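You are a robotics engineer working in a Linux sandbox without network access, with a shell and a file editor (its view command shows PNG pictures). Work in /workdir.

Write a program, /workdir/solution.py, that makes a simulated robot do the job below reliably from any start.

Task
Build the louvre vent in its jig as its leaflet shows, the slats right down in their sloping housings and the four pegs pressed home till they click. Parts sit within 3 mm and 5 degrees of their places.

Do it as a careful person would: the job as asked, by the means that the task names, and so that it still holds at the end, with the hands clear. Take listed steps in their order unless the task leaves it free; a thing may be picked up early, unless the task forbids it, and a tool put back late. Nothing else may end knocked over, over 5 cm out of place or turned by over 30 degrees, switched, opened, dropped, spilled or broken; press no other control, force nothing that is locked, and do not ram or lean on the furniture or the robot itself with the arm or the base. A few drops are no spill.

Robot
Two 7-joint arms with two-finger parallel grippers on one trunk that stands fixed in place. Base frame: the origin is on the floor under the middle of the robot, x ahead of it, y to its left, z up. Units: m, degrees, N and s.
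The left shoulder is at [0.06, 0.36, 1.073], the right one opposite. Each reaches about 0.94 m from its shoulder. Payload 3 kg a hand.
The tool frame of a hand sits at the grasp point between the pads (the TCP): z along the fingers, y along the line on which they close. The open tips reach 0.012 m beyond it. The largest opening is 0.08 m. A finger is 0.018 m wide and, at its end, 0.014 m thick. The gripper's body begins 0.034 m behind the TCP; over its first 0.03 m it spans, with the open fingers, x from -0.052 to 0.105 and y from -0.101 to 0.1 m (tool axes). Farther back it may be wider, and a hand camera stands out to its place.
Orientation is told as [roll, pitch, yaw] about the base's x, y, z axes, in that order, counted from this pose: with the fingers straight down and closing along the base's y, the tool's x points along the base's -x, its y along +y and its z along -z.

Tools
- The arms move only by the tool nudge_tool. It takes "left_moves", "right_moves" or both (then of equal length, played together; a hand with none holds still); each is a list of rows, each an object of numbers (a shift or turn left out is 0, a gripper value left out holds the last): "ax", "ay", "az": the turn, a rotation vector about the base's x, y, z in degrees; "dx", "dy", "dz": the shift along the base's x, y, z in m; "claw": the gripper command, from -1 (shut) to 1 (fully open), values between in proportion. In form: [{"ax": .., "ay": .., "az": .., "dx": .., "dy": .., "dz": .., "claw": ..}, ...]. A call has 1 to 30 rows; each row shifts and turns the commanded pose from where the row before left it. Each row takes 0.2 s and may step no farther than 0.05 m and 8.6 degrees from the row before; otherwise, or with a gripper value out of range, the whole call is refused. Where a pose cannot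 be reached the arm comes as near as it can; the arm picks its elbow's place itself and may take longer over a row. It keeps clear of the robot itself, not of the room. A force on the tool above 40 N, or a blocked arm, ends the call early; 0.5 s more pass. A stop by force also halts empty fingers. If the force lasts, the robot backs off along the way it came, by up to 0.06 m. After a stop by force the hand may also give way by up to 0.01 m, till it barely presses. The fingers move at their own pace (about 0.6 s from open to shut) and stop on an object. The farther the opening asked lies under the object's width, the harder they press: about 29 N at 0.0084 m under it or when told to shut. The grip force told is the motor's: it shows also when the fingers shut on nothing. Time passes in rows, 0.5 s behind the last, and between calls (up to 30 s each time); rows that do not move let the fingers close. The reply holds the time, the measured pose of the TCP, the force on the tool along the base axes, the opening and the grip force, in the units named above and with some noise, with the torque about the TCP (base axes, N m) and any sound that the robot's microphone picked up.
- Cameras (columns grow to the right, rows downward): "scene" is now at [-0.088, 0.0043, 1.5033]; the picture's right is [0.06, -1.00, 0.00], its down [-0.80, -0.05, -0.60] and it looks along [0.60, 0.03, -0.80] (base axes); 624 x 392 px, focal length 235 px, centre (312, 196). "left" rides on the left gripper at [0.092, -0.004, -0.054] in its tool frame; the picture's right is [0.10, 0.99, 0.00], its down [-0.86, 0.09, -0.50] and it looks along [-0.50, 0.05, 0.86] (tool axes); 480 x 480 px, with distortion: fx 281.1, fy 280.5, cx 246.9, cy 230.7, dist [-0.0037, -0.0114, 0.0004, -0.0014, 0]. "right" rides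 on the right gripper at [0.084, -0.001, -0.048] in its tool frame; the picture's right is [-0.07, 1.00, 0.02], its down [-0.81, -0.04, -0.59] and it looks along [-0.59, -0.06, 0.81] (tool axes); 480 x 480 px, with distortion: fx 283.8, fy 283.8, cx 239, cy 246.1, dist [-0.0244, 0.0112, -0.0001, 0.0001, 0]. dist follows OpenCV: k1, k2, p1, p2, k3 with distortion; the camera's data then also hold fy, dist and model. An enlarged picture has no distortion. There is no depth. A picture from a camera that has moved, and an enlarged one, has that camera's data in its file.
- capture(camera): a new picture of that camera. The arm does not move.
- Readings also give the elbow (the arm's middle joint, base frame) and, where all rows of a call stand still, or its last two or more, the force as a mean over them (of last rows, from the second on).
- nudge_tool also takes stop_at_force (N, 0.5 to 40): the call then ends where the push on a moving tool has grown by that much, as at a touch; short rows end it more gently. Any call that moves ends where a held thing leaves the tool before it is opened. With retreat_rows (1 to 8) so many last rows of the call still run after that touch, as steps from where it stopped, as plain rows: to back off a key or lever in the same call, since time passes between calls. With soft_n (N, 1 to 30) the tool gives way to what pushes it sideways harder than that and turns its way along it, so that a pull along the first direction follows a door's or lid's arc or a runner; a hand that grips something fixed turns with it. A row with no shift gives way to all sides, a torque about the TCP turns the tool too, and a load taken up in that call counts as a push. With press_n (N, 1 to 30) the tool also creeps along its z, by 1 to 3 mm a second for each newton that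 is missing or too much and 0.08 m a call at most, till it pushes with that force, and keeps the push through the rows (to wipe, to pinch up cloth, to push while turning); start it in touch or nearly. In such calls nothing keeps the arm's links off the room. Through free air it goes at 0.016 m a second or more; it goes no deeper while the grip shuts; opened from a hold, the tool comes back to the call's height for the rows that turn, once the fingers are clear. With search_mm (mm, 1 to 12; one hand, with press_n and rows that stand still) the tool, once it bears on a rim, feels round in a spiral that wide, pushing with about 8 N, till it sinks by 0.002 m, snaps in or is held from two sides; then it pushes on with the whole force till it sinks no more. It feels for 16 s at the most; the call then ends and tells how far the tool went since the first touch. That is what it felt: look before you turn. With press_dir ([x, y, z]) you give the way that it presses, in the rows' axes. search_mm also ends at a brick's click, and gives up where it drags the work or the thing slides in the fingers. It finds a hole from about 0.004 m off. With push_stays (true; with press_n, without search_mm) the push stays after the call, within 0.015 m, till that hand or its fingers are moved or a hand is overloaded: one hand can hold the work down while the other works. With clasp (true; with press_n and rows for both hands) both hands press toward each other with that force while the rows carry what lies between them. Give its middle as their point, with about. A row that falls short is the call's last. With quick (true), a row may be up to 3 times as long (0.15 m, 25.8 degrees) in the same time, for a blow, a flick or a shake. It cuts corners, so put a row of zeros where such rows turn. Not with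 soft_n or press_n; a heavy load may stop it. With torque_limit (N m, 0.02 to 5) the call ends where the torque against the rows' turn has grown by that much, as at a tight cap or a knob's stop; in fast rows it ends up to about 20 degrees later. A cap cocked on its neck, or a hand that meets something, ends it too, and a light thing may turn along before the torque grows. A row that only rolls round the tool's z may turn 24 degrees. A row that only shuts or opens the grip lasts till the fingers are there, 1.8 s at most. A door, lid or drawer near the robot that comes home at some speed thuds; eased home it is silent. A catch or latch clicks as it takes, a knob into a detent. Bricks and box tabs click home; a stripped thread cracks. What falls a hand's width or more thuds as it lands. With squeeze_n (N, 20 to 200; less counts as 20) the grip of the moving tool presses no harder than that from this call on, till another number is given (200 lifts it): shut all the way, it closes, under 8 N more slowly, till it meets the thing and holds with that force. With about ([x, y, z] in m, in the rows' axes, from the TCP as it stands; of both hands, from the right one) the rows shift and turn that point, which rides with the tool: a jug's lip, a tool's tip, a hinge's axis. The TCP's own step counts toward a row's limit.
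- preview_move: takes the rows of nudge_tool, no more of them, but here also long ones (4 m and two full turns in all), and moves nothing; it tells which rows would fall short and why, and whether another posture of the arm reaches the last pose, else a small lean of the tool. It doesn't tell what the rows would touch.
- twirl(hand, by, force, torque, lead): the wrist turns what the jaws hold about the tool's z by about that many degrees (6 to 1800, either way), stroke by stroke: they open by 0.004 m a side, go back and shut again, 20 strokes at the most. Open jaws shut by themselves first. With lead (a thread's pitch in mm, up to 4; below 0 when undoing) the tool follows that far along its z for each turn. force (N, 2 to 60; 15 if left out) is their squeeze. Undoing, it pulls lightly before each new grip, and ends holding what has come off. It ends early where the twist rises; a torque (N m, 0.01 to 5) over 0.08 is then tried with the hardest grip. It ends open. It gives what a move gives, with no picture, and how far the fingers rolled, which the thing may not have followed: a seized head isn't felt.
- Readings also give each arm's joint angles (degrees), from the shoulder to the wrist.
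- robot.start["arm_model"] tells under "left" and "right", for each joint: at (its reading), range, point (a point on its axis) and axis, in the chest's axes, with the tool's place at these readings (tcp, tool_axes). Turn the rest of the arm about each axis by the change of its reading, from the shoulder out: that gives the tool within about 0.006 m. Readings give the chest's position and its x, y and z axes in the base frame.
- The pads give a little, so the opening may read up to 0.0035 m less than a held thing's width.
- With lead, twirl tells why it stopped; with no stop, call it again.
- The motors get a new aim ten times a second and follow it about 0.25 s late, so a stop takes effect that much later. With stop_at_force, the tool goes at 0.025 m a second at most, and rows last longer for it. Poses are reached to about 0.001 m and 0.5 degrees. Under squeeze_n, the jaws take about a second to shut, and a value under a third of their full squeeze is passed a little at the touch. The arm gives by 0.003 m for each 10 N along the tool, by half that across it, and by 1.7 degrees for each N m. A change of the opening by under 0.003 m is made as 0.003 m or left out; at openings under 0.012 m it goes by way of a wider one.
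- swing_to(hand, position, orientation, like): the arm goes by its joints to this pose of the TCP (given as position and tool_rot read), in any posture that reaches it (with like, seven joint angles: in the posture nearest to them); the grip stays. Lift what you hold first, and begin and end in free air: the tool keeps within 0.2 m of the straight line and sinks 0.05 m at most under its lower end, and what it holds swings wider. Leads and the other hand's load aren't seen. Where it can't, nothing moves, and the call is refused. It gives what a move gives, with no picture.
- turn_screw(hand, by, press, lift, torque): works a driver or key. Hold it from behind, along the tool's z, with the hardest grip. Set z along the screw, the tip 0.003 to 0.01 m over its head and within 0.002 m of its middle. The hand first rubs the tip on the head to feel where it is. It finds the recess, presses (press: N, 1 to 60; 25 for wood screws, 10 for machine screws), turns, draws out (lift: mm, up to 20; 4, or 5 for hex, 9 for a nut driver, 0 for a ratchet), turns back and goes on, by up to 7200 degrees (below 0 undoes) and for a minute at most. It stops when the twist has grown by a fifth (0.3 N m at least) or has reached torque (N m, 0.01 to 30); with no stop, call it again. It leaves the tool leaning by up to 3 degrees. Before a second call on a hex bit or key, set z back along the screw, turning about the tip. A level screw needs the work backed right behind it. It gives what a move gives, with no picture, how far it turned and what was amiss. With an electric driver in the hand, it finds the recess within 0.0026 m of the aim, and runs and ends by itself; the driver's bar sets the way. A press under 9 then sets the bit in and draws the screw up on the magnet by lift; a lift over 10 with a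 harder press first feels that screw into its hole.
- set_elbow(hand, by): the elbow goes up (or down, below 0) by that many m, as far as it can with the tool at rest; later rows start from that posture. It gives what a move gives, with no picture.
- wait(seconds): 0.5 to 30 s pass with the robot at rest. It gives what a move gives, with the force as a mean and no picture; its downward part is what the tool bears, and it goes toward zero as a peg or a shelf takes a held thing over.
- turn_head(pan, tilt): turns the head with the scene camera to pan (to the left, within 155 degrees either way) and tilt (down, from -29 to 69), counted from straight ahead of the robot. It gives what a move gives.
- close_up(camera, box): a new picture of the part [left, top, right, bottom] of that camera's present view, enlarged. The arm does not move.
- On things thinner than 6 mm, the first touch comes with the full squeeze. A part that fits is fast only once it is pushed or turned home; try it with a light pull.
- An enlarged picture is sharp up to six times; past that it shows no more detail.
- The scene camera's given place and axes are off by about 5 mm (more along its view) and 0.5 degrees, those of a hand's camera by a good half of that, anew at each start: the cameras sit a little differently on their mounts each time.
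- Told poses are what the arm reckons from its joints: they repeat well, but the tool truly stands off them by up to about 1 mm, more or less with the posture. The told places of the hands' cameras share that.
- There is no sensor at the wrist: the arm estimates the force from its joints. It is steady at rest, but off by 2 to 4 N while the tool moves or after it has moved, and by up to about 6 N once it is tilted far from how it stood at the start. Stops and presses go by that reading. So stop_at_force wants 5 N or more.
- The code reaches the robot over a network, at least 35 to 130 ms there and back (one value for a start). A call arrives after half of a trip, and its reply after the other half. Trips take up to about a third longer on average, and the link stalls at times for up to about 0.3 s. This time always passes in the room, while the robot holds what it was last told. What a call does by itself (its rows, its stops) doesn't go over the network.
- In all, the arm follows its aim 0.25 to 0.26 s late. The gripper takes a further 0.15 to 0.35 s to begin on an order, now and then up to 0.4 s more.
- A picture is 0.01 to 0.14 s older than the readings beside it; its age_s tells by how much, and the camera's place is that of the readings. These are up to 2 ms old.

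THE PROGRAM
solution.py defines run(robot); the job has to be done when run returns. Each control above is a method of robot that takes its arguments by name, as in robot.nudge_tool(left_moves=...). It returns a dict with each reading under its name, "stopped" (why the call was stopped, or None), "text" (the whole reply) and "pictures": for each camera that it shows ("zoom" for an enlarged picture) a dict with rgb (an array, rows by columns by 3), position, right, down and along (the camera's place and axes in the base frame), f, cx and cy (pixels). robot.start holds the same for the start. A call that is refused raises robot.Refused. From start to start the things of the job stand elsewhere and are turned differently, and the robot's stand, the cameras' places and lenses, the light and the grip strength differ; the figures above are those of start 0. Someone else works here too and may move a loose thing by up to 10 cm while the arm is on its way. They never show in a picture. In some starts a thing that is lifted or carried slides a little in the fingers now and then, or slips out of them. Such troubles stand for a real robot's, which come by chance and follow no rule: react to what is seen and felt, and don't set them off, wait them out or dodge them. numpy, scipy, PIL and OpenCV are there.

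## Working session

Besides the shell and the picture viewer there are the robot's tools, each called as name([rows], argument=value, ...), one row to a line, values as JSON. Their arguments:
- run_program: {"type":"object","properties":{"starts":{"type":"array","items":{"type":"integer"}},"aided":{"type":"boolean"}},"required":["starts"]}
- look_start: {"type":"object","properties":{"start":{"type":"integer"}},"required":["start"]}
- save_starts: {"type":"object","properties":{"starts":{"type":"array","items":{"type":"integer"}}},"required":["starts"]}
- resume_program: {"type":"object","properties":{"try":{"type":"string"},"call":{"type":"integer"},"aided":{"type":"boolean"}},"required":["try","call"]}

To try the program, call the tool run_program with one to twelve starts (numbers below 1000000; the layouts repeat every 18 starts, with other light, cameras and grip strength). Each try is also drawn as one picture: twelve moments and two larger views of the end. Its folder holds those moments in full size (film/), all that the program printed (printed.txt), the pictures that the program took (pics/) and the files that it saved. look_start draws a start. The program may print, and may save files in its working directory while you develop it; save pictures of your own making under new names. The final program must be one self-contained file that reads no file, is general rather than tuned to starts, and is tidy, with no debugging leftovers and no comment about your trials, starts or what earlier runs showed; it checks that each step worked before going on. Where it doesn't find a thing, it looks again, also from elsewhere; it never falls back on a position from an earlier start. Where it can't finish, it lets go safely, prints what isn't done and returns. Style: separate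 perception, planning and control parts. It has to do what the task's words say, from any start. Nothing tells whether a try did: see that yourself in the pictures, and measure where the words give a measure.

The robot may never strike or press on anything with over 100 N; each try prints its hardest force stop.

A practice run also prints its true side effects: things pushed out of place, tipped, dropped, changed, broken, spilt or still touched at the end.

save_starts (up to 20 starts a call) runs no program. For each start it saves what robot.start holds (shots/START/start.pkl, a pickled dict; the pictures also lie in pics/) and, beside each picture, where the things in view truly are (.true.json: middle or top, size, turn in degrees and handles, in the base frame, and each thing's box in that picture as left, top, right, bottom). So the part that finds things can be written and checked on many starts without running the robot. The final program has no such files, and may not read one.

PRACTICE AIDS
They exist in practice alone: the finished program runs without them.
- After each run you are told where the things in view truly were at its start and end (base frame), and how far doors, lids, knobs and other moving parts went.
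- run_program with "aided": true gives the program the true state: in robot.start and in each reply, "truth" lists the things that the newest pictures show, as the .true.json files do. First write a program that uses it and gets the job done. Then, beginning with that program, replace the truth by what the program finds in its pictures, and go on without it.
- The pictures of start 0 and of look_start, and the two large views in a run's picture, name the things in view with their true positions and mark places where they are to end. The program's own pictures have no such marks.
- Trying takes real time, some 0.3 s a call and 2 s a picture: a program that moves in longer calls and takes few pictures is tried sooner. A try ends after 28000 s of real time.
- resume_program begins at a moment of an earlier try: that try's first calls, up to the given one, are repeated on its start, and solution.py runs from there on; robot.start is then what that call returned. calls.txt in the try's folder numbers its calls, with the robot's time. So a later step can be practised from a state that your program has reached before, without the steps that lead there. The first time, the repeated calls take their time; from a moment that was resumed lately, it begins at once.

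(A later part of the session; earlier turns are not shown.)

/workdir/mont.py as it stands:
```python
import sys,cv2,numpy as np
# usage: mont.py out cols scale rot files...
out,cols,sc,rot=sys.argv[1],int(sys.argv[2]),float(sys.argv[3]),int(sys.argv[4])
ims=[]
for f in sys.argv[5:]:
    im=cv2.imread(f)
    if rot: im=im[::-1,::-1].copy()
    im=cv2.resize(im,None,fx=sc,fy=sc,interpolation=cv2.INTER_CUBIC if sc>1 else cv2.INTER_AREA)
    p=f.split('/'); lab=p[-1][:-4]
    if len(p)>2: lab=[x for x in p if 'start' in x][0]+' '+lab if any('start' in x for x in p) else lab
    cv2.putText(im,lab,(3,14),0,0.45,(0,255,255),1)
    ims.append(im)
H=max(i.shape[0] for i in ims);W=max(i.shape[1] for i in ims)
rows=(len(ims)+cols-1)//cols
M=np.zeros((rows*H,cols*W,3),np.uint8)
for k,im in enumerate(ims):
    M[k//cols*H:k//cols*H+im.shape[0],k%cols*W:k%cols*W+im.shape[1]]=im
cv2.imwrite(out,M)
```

View /workdir/pics/a.png

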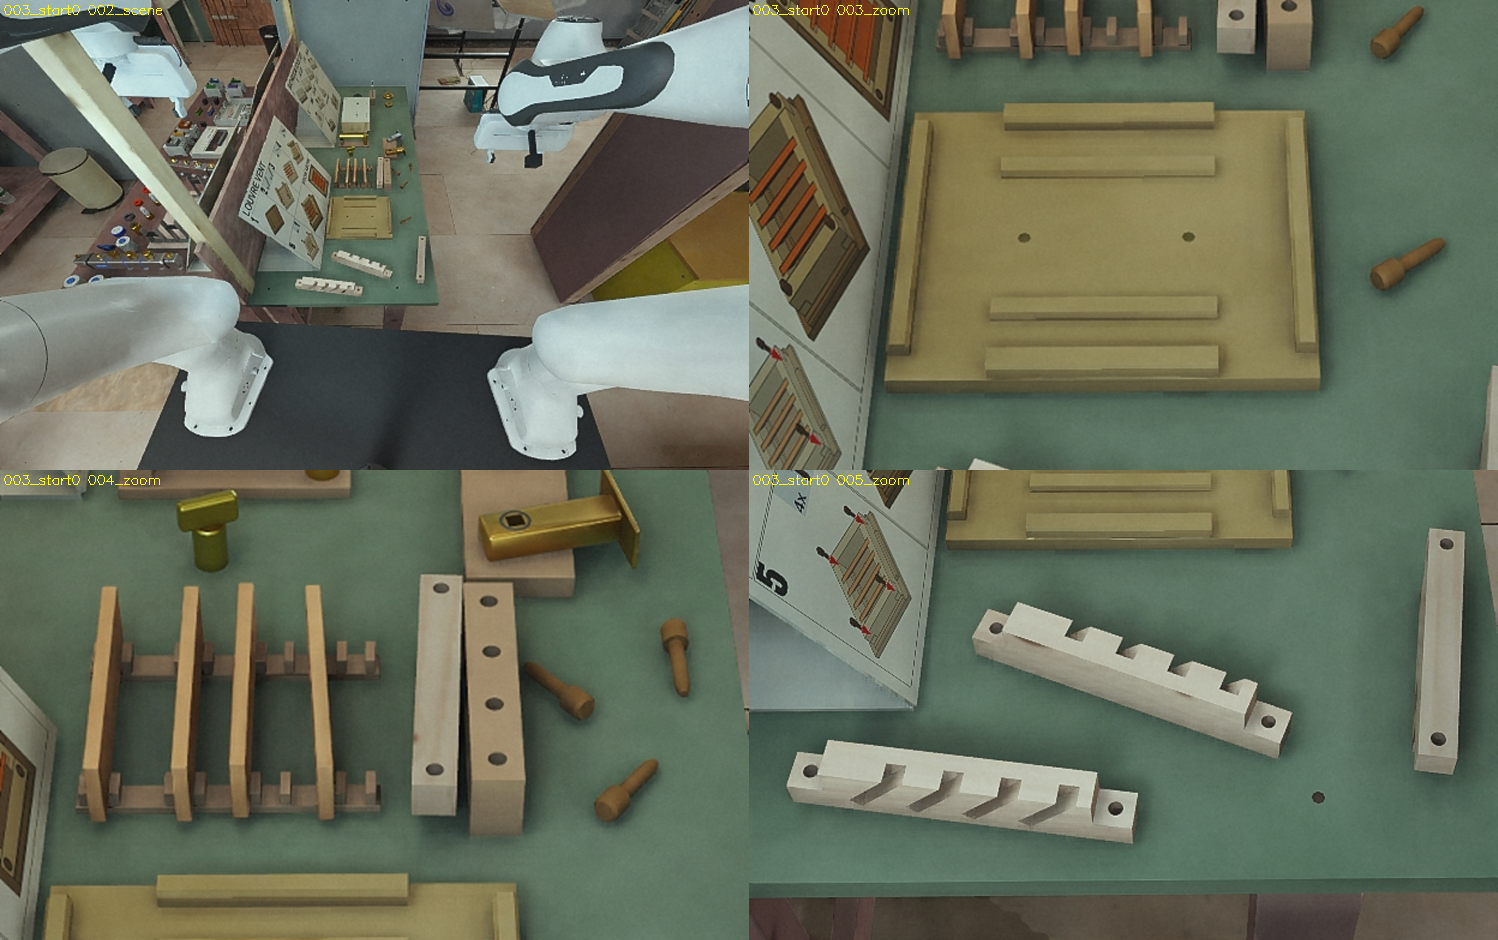

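run_program(starts=[0], aided=true)

```text
start 0: the program ran to its end; ended at 7 s after 11 calls; force stops 0; side effects: none; picture: runs/004_start0/film.png
truly, at the start (base frame, m): left stile middle [0.363, 0.069, 0.738], turned -18.0 degrees; lapped rail middle [0.387, -0.118, 0.738], turned -5.0 degrees; right stile middle [0.282, 0.158, 0.738], turned -4.0 degrees; lapped rail middle [0.784, 0.027, 0.738], turned -179.0 degrees; cedar slat middle [0.781, 0.088, 0.742], turned 7.0 degrees; cedar slat middle [0.78, 0.127, 0.742], turned 4.0 degrees; cedar slat middle [0.776, 0.155, 0.742], turned 4.0 degrees; cedar slat middle [0.773, 0.198, 0.742], turned 4.0 degrees; oak peg middle [0.562, -0.076, 0.724], turned -112.0 degrees; oak peg middle [0.744, -0.072, 0.724], turned -97.0 degrees; oak peg middle [0.818, -0.034, 0.724], turned 103.0 degrees; oak peg middle [0.843, -0.099, 0.724], turned -110.0 degrees; louvre vent leaflet middle [0.551, 0.309, 0.854], turned 4.0 degrees; manifold leaflet middle [0.537, 0.531, 0.854], turned -176.0 degrees
truly, at the end (base frame, m): left stile middle [0.363, 0.069, 0.738], turned -18.0 degrees; lapped rail middle [0.387, -0.118, 0.738], turned -5.0 degrees; right stile middle [0.282, 0.158, 0.738], turned -4.0 degrees; lapped rail middle [0.784, 0.027, 0.738], turned -179.0 degrees; cedar slat middle [0.781, 0.088, 0.742], turned 7.0 degrees; cedar slat middle [0.78, 0.127, 0.742], turned 4.0 degrees; cedar slat middle [0.776, 0.155, 0.742], turned 4.0 degrees; cedar slat middle [0.773, 0.198, 0.742], turned 4.0 degrees; oak peg middle [0.744, -0.072, 0.724], turned -97.0 degrees; oak peg middle [0.818, -0.034, 0.724], turned 103.0 degrees; oak peg middle [0.843, -0.099, 0.724], turned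 -110.0 degrees; louvre vent leaflet middle [0.551, 0.309, 0.854], turned 4.0 degrees; brass bathroom bolt middle [0.931, -0.031, 0.74], turned 17.0 degrees
clock: 5.7
left_position: [0.4201, 0.2642, 1.2003]
left_tool_rot: [0.1, 0.1, 0.0]
left_wrist_force: [-1.2, -1.0, 0.0]
left_ft_torque: [0.04, -0.11, -0.01]
left_finger_gap: 0.0801
left_finger_force: 0.0
left_joint angles: [6.6, -34.0, 6.4, 132.1, 3.5, 81.9, 11.3]
left_elbow: [-0.0488, 0.363, 1.381]
right_position: [0.5602, 0.0202, 0.9803]
right_tool_rot: [-0.1, -45.0, 94.0]
right_wrist_force: [-1.8, 0.8, -0.2]
right_ft_torque: [-0.03, 0.13, 0.09]
right_finger_gap: 0.0801
right_finger_force: 0.1
right_joint angles: [-29.0, 30.3, 64.6, 122.6, 31.3, 26.5, -92.9]
right_elbow: [0.262, -0.3869, 1.3281]
chest position: [0.0001, 0.0001, 1.073]
chest axes: [[1.0, 0.0, -0.0001], [0.0, 1.0, 0.0001], [0.0001, -0.0001, 1.0]]
head pan, tilt: [3.2, 53.1]
```

```bash
cd /workdir; python3 mont.py pics/a.png 4 1.0 1 $(ls -r runs/004_start0/pics/*zoom.png) runs/004_start0/pics/003_right.png
```

```text
[ WARN:0@0.065] global loadsave.cpp:275 findDecoder imread_('runs/004_start0/pics/003_right.png'): can't open/read file: check file path/integrity
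Traceback (most recent call last):
  File "/workdir/mont.py", line 7, in <module>
    if rot: im=im[::-1,::-1].copy()
               ~~^^^^^^^^^^^
TypeError: 'NoneType' object is not subscriptable
```

View /workdir/pics/a.png

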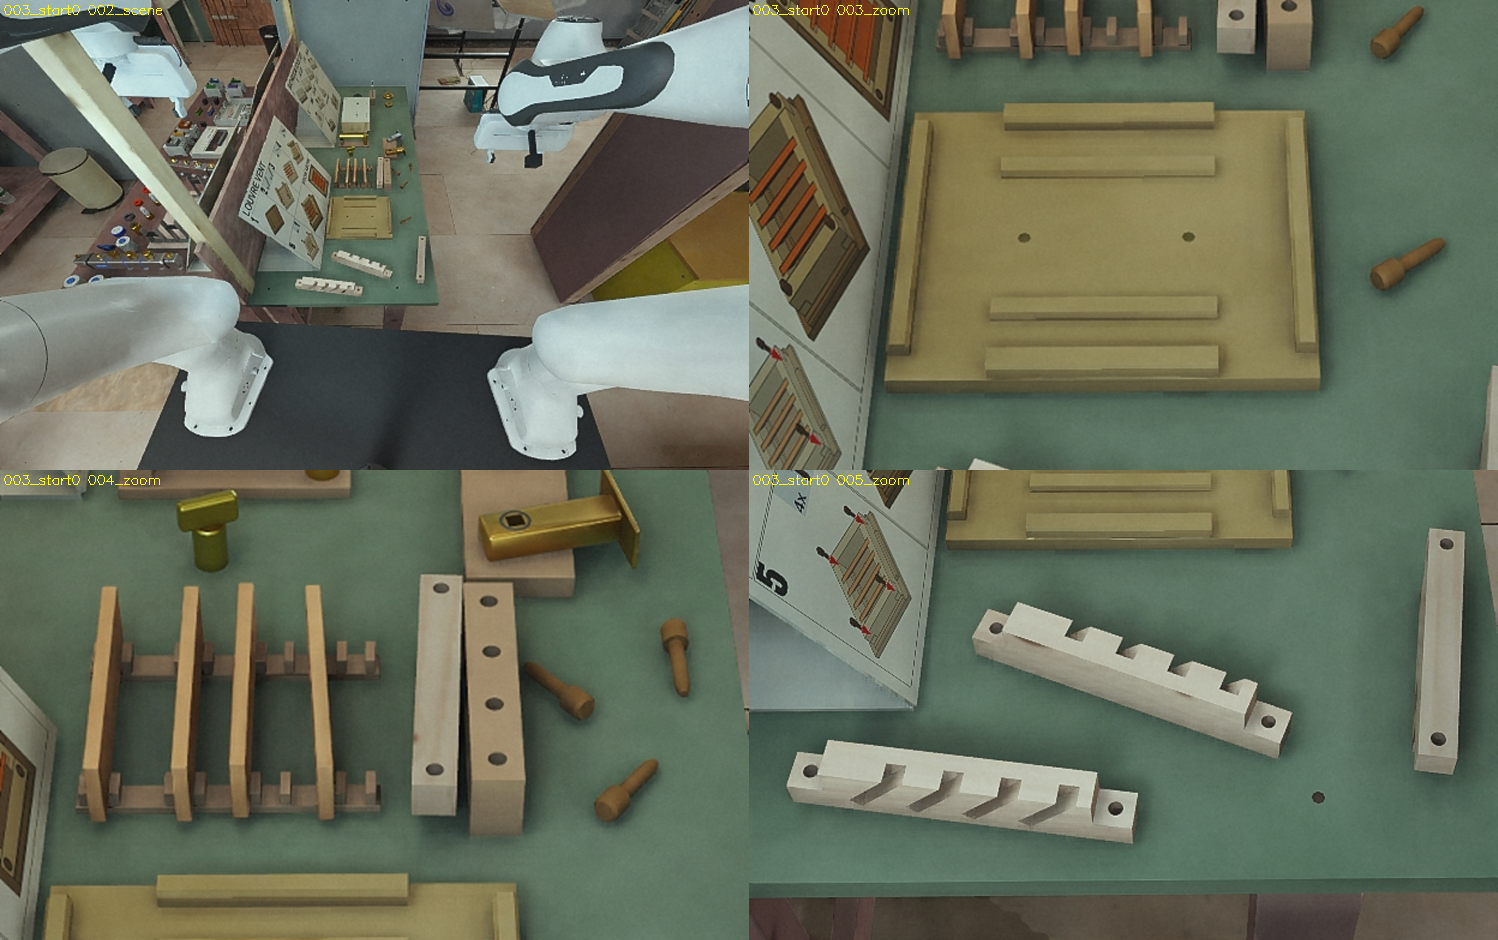

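```bash
cd /workdir; ls runs/004_start0/pics/; python3 mont.py pics/a.png 4 1.0 1 $(ls -r runs/004_start0/pics/*zoom.png)
```

```text
000_left.json
000_left.png
000_right.json
000_right.png
000_scene.json
000_scene.png
004_right.json
004_right.png
005_zoom.json
005_zoom.png
006_zoom.json
006_zoom.png
007_zoom.json
007_zoom.png
008_zoom.json
008_zoom.png
009_zoom.json
009_zoom.png
010_zoom.json
010_zoom.png
011_zoom.json
011_zoom.png
012_zoom.json
012_zoom.png
```

View /workdir/pics/a.png

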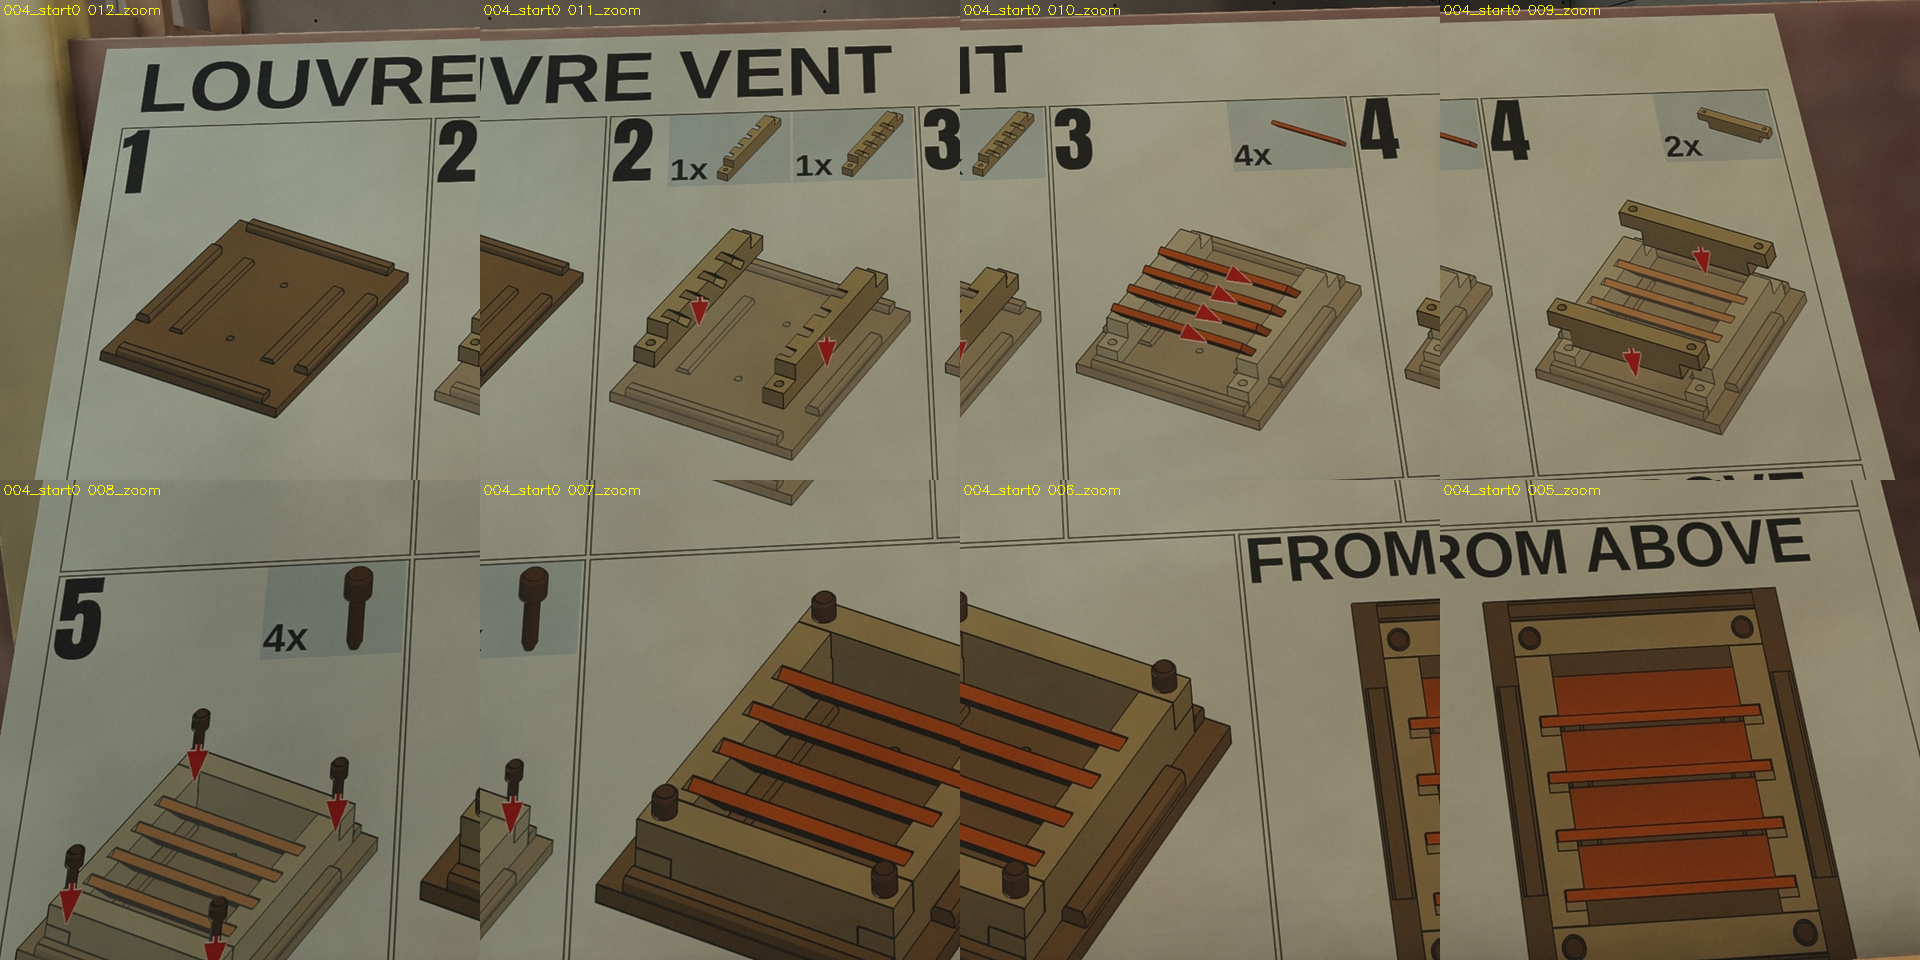

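save_starts(starts=[18,19,20,21,26,36,37,44,54,62,72,90,1003,2008,50000,77777])

```text
shots/18: start.pkl, pics/000_scene.true.json, pics/000_right.true.json, pics/000_left.true.json
shots/19: start.pkl, pics/000_scene.true.json, pics/000_right.true.json, pics/000_left.true.json
shots/20: start.pkl, pics/000_scene.true.json, pics/000_right.true.json, pics/000_left.true.json
shots/21: start.pkl, pics/000_scene.true.json, pics/000_right.true.json, pics/000_left.true.json
shots/26: start.pkl, pics/000_scene.true.json, pics/000_right.true.json, pics/000_left.true.json
shots/36: start.pkl, pics/000_scene.true.json, pics/000_right.true.json, pics/000_left.true.json
shots/37: start.pkl, pics/000_scene.true.json, pics/000_right.true.json, pics/000_left.true.json
shots/44: start.pkl, pics/000_scene.true.json, pics/000_right.true.json, pics/000_left.true.json
shots/54: start.pkl, pics/000_scene.true.json, pics/000_right.true.json, pics/000_left.true.json
shots/62: start.pkl, pics/000_scene.true.json, pics/000_right.true.json, pics/000_left.true.json
shots/72: start.pkl, pics/000_scene.true.json, pics/000_right.true.json, pics/000_left.true.json
shots/90: start.pkl, pics/000_scene.true.json, pics/000_right.true.json, pics/000_left.true.json
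shots/1003: start.pkl, pics/000_scene.true.json, pics/000_right.true.json, pics/000_left.true.json
shots/2008: start.pkl, pics/000_scene.true.json, pics/000_right.true.json, pics/000_left.true.json
shots/50000: start.pkl, pics/000_scene.true.json, pics/000_right.true.json, pics/000_left.true.json
shots/77777: start.pkl, pics/000_scene.true.json, pics/000_right.true.json, pics/000_left.true.json
```

```bash
cd /workdir; python3 -c "
import json,pickle,numpy as np
for s in [18,36,26,44]:
    th={}
    for c in ['scene','left','right']:
        for t in json.load(open(f'shots/{s}/pics/000_{c}.true.json'))['things']:
            th[(t['name'],tuple(t['centre']))]=t
    d=pickle.load(open(f'shots/{s}/start.pkl','rb'))
    p=d['pictures']['scene']
    print('==',s,d['left_position'],d['right_position'])
    out={}
    for k,t in sorted(th.items()):
        if 'manifold' in k[0]: continue
        out.setdefault(k[0]+str(t['size']),[]).append('%.2f,%.2f,%.3f/%d/%d'%(*t['centre'],t['yaw'],t['tilt']))
    for k,v in out.items(): print('  ',k,' '.join(v))
import os
np.set_printoptions(precision=3,suppress=True)
A=[]
for s in sorted(map(int,os.listdir('shots'))):
    d=pickle.load(open(f'shots/{s}/start.pkl','rb'))
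    for h in ['left','right']:
        p=d['pictures'][h]; R=np.diag([-1,1,-1])
        A.append(np.r_[R@(p['position']-d[h+'_position']),R@p['along'],R@p['right'],p['f'],p['dist'][:2],d[h+'_tool_rot']])
A=np.array(A);print(A.min(0));print(A.max(0))
"
cat > solution.py <<'E'
import numpy as np, time
def zoom(robot,cam,pic,P,size):
    d=np.array(P)-pic['position']; z=d@pic['along']
    u=pic['cx']+pic['f']*(d@pic['right'])/z; v=pic['cy']+pic['f']*(d@pic['down'])/z
    h=max(40,pic['f']*size/z/2); h=min(h,239)
    u=np.clip(u,h,480-h); v=np.clip(v,h,480-h)
    return robot.close_up(camera=cam,box=[int(u-h),int(v-h),int(u+h),int(v+h)])
def run(robot):
    r=robot.nudge_tool(left_moves=[dict(dz=0.02,dx=-0.005)]*10,right_moves=[dict(dy=-0.0,dz=0.0)]*10)
    print(r.keys(), r['pictures'].keys(), r.get('truth'))
    t=time.time(); A=np.random.rand(1000,1000); A@A; print('mm',time.time()-t)
    t=time.time(); s=0
    for i in range(3000000): s+=i
    print('loop',time.time()-t)
    for pos,ori,T in [([0.58,0.08,0.86],[0,10,0],[([0.58,0.085,0.728],0.25),([0.51,0.03,0.728],0.08),([0.65,0.03,0.728],0.08)]),
                      ([0.58,0.0,0.84],[0,0,90],[([0.58,0.085,0.728],0.25),([0.51,0.0,0.728],0.08),([0.65,0.0,0.728],0.08)]),
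                      ([0.58,0.08,0.88],[0,20,50],[([0.58,0.085,0.728],0.3)]),
                      ([0.58,0.06,0.88],[0,10,-40],[([0.58,0.085,0.728],0.3)]),
                      ([0.56,-0.07,0.80],[0,15,30],[([0.562,-0.076,0.724],0.07)]),
                      ([0.56,-0.12,0.80],[0,-25,90],[([0.562,-0.076,0.724],0.07),([0.51,0.0,0.728],0.08),([0.65,0.0,0.728],0.08)]),
                      ([0.37,0.05,0.85],[0,0,150],[([0.363,0.069,0.738],0.22),([0.35,0.02,0.738],0.11),([0.38,0.12,0.738],0.11)]),
                      ([0.36,0.06,0.85],[0,10,90],[([0.363,0.069,0.738],0.22),([0.282,0.158,0.738],0.22)]),
                      ([0.38,-0.13,0.84],[0,0,90],[([0.387,-0.118,0.738],0.19)]),
                      ([0.38,-0.12,0.85],[0,10,20],[([0.387,-0.118,0.738],0.19)]),
                      ([0.72,0.04,0.88],[0,-10,40],[([0.78,0.14,0.738],0.22),([0.78,0.0,0.738],0.2)]),
                      ([0.70,0.08,0.86],[0,-10,0],[([0.72,0.14,0.738],0.16)]),
                      ]:
        try: r=robot.swing_to(hand='right',position=pos,orientation=ori)
        except robot.Refused as e: print('refused',pos,e); continue
        print(r['clock'],r['right_position'],r['right_tool_rot'],r['right_joint angles'],r['stopped'])
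        robot.wait(seconds=0.5)
        pic=robot.capture(camera='right')['pictures']['right']
        for P,s in T: zoom(robot,'right',pic,P,s)
E
```

```text
== 18 [0.4753, 0.2065, 0.9809] [0.5755, -0.2034, 0.9867]
   cedar slat[0.138, 0.008, 0.037] 0.77,0.20,0.742/4/0 0.78,0.15,0.742/4/0 0.78,0.13,0.742/4/0 0.78,0.09,0.742/7/0
   lapped rail[0.16, 0.022, 0.04] 0.39,-0.12,0.738/-5/0 0.78,0.03,0.738/-179/0
   left stile[0.022, 0.2, 0.04] 0.36,0.07,0.738/-18/0
   louvre vent leaflet[0.43, 0.197, 0.272] 0.55,0.31,0.854/4/0
   oak peg[0.014, 0.014, 0.05] 0.56,-0.08,0.724/-112/85 0.74,-0.07,0.724/-97/85 0.82,-0.04,0.724/103/85 0.84,-0.10,0.724/-110/85
   right stile[0.022, 0.2, 0.04] 0.28,0.16,0.738/-4/0
== 36 [0.4478, 0.187, 0.9947] [0.5373, -0.2114, 0.9983]
   cedar slat[0.138, 0.008, 0.037] 0.77,0.20,0.742/4/0 0.78,0.15,0.742/4/0 0.78,0.13,0.742/4/0 0.78,0.09,0.742/7/0
   lapped rail[0.16, 0.022, 0.04] 0.39,-0.12,0.738/-5/0 0.78,0.03,0.738/-179/0
   left stile[0.022, 0.2, 0.04] 0.36,0.07,0.738/-18/0
   louvre vent leaflet[0.43, 0.197, 0.272] 0.55,0.31,0.854/4/0
   oak peg[0.014, 0.014, 0.05] 0.56,-0.08,0.724/-112/85 0.74,-0.07,0.724/-97/85 0.82,-0.03,0.724/103/85 0.84,-0.10,0.724/-110/85
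   right stile[0.022, 0.2, 0.04] 0.28,0.16,0.738/-4/0
== 26 [0.5329, 0.0267, 0.9671] [0.4618, -0.3005, 1.0098]
   cedar slat[0.132, 0.008, 0.035] 0.78,-0.28,0.744/-48/0 0.81,-0.25,0.744/-57/0 0.84,-0.23,0.744/-48/0 0.87,-0.20,0.744/-48/0
   lapped rail[0.152, 0.021, 0.038] 0.48,-0.11,0.741/44/0 0.59,-0.21,0.741/-46/0
   left stile[0.021, 0.19, 0.038] 0.52,-0.01,0.741/-47/0
   louvre vent leaflet[0.418, 0.192, 0.264] 0.84,0.03,0.854/-48/0
   oak peg[0.013, 0.013, 0.048] 0.61,-0.38,0.727/-111/85 0.71,-0.46,0.727/-177/85 0.76,-0.42,0.727/-117/85 0.87,-0.40,0.727/-100/85
   right stile[0.021, 0.19, 0.038] 0.54,0.14,0.741/146/0
== 44 [0.4816, 0.0491, 1.0266] [0.493, -0.3544, 1.0469]
   brass bathroom bolt[0.061, 0.083, 0.024] 0.80,-0.45,0.744/-48/0
   cedar slat[0.132, 0.008, 0.035] 0.78,-0.28,0.744/-48/0 0.81,-0.25,0.744/-57/0 0.84,-0.23,0.744/-48/0 0.87,-0.20,0.744/-48/0
   lapped rail[0.152, 0.021, 0.038] 0.48,-0.11,0.741/44/0 0.59,-0.21,0.741/-46/0
   left stile[0.021, 0.19, 0.038] 0.52,-0.01,0.741/-47/0
   louvre vent leaflet[0.418, 0.192, 0.264] 0.84,0.03,0.854/-48/0
   oak peg[0.013, 0.013, 0.048] 0.61,-0.38,0.727/-111/85 0.71,-0.46,0.727/-177/85 0.76,-0.42,0.727/-117/85 0.87,-0.40,0.727/-100/85
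   right stile[0.021, 0.19, 0.038] 0.54,0.14,0.741/146/0
[  0.084  -0.006  -0.055  -0.624  -0.059   0.78   -0.112   0.993  -0.102
 261.1    -0.05   -0.022  -0.1    -0.2    -0.4  ]
[  0.096   0.007  -0.048  -0.488   0.069   0.872   0.115   1.      0.086
 346.8     0.028   0.022   0.1     0.1     0.2  ]
```

run_program(starts=[0], aided=true)

```text
start 0: the program ran to its end; ended at 44 s after 59 calls; force stops 0; side effects: none; picture: runs/006_start0/film.png
truly, at the start (base frame, m): left stile middle [0.363, 0.069, 0.738], turned -18.0 degrees; lapped rail middle [0.387, -0.118, 0.738], turned -5.0 degrees; right stile middle [0.282, 0.158, 0.738], turned -4.0 degrees; lapped rail middle [0.784, 0.027, 0.738], turned -179.0 degrees; cedar slat middle [0.781, 0.088, 0.742], turned 7.0 degrees; cedar slat middle [0.78, 0.127, 0.742], turned 4.0 degrees; cedar slat middle [0.776, 0.155, 0.742], turned 4.0 degrees; cedar slat middle [0.773, 0.198, 0.742], turned 4.0 degrees; oak peg middle [0.562, -0.076, 0.724], turned -112.0 degrees; oak peg middle [0.744, -0.072, 0.724], turned -97.0 degrees; oak peg middle [0.818, -0.034, 0.724], turned 103.0 degrees; oak peg middle [0.843, -0.099, 0.724], turned -110.0 degrees; louvre vent leaflet middle [0.551, 0.309, 0.854], turned 4.0 degrees; manifold leaflet middle [0.537, 0.531, 0.854], turned -176.0 degrees
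truly, at the end (base frame, m): left stile middle [0.363, 0.069, 0.738], turned -18.0 degrees; lapped rail middle [0.387, -0.118, 0.738], turned -5.0 degrees; right stile middle [0.282, 0.158, 0.738], turned -4.0 degrees; lapped rail middle [0.784, 0.027, 0.738], turned -179.0 degrees; cedar slat middle [0.781, 0.088, 0.742], turned 7.0 degrees; cedar slat middle [0.78, 0.127, 0.742], turned 4.0 degrees; cedar slat middle [0.776, 0.155, 0.742], turned 4.0 degrees; cedar slat middle [0.773, 0.198, 0.742], turned 4.0 degrees; oak peg middle [0.744, -0.072, 0.724], turned -97.0 degrees; oak peg middle [0.818, -0.034, 0.724], turned 103.0 degrees; oak peg middle [0.843, -0.099, 0.724], turned -110.0 degrees; brass thumbturn middle [0.919, 0.159, 0.739], turned 24.0 degrees; louvre vent leaflet middle [0.551, 0.309, 0.854], turned 4.0 degrees; brass bathroom bolt middle [0.931, -0.031, 0.74], turned 17.0 degrees; brass lever middle [0.992, 0.154, 0.75], turned 4.0 degrees; silver tubular latch middle [1.03, -0.029, 0.74], turned 38.0 degrees
 [0.718, 0.758]}, {'name': 'cedar slat', 'centre': [0.781, 0.088, 0.742], 'size': [0.138, 0.008, 0.037], 'yaw': 7.0, 'tilt': 0, 'foot_top_z': [0.723, 0.76]}, {'name': 'cedar slat', 'centre': [0.78, 0.127, 0.742], 'size': [0.138, 0.008, 0.037], 'yaw': 4.0, 'tilt': 0, 'foot_top_z': [0.723, 0.76]}, {'name': 'cedar slat', 'centre': [0.776, 0.155, 0.742], 'size': [0.138, 0.008, 0.037], 'yaw': 4.0, 'tilt': 0, 'foot_top_z': [0.723, 0.76]}, {'name': 'cedar slat', 'centre': [0.773, 0.198, 0.742], 'size': [0.138, 0.008, 0.037], 'yaw': 4.0, 'tilt': 0, 'foot_top_z': [0.723, 0.76]}, {'name': 'oak peg', 'centre': [0.562, -0.076, 0.724], 'size': [0.014, 0.014, 0.05], 'yaw': -112.0, 'tilt': 85, 'foot_top_z': [0.713, 0.734]}, {'name': 'oak peg', 'centre':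 [0.744, -0.072, 0.724], 'size': [0.014, 0.014, 0.05], 'yaw': -97.0, 'tilt': 85, 'foot_top_z': [0.713, 0.734]}, {'name': 'oak peg', 'centre': [0.818, -0.034, 0.724], 'size': [0.014, 0.014, 0.05], 'yaw': 103.0, 'tilt': 85, 'foot_top_z': [0.713, 0.734]}, {'name': 'oak peg', 'centre': [0.843, -0.099, 0.724], 'size': [0.014, 0.014, 0.05], 'yaw': -110.0, 'tilt': 85, 'foot_top_z': [0.713, 0.734]}, {'name': 'louvre vent leaflet', 'centre': [0.551, 0.309, 0.854], 'size': [0.43, 0.197, 0.272], 'yaw': 4.0, 'tilt': 0, 'foot_top_z': [0.718, 0.99]}]
mm 0.06255316734313965
loop 0.08616971969604492
5.1 [0.5796, 0.0806, 0.8598] [0.0, 10.0, -0.1] [41.6, 41.8, -3.4, 87.3, 10.0, 59.2, 33.3] None
8.9 [0.5803, 0.0002, 0.8406] [-0.2, 0.2, 90.1] [-1.5, 40.9, 39.2, 106.8, -36.0, 45.3, -33.0] None
12.0 [0.5803, 0.0804, 0.88] [0.0, 20.0, 49.8] [35.3, 49.4, 8.7, 69.8, -9.3, 81.3, -4.6] None
15.4 [0.58, 0.0601, 0.8801] [0.2, 10.0, -39.9] [66.5, 41.1, -35.5, 95.4, 39.0, 58.2, 54.0] None
18.7 [0.5599, -0.0698, 0.8005] [0.0, 14.8, 30.2] [19.8, 36.1, 11.0, 107.8, -8.5, 51.7, 5.5] None
22.4 [0.5599, -0.1201, 0.7996] [0.0, -24.8, 90.2] [-30.1, 42.5, 46.9, 130.1, -19.1, 15.3, -64.6] None
25.4 [0.3699, 0.0497, 0.8502] [0.0, 0.4, 150.2] [0.8, 26.0, 49.6, 132.8, -36.2, 35.1, -71.9] None
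28.9 [0.3597, 0.0596, 0.8503] [0.1, 10.1, 90.0] [46.4, 19.3, 9.1, 127.8, -13.0, 42.2, -24.4] None
32.0 [0.3805, -0.1304, 0.8401] [-0.1, 0.1, 90.0] [28.4, 3.7, 6.9, 157.2, -1.8, 19.0, -53.0] None
35.5 [0.3798, -0.1199, 0.8503] [0.0, 9.9, 20.1] [40.8, 4.9, -4.4, 149.8, 5.4, 35.0, 11.6] None
39.6 [0.7198, 0.04, 0.8796] [0.1, -10.0, 40.2] [31.1, 47.7, -0.2, 77.9, 2.6, 44.6, -10.9] None
42.6 [0.6997, 0.0799, 0.8598] [0.0, -9.8, -0.2] [58.3, 57.4, -33.4, 72.5, 28.1, 50.3, 23.5] None
```

```bash
cd /workdir; head -c 900 runs/006_start0/printed.txt; Z=($(ls runs/006_start0/pics/*zoom.png)); python3 mont.py pics/a.png 4 1.0 1 ${Z[@]:0:12}; python3 mont.py pics/b.png 4 1.0 1 ${Z[@]:12} $(ls runs/006_start0/pics/*right.png | sed -n '6p;10p')
```

```text
dict_keys(['stopped', 'text', 'clock', 'left_position', 'left_tool_rot', 'left_wrist_force', 'left_ft_torque', 'left_finger_gap', 'left_finger_force', 'left_joint angles', 'left_elbow', 'right_position', 'right_tool_rot', 'right_wrist_force', 'right_ft_torque', 'right_finger_gap', 'right_finger_force', 'right_joint angles', 'right_elbow', "left joints allow a turn about the tool's z of", "right joints allow a turn about the tool's z of", 'chest position', 'chest axes', 'head pan, tilt', 'truth', 'pictures']) dict_keys([]) [{'name': 'left stile', 'centre': [0.363, 0.069, 0.738], 'size': [0.022, 0.2, 0.04], 'yaw': -18.0, 'tilt': 0, 'foot_top_z': [0.718, 0.758]}, {'name': 'lapped rail', 'centre': [0.387, -0.118, 0.738], 'size': [0.16, 0.022, 0.04], 'yaw': -5.0, 'tilt': 0, 'foot_top_z': [0.718, 0.758]}, {'name': 'right stile', 'centre': [0.282, 0.158, 0.738], 'size': [0.022, 0.2, 0.04], 'yaw
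```

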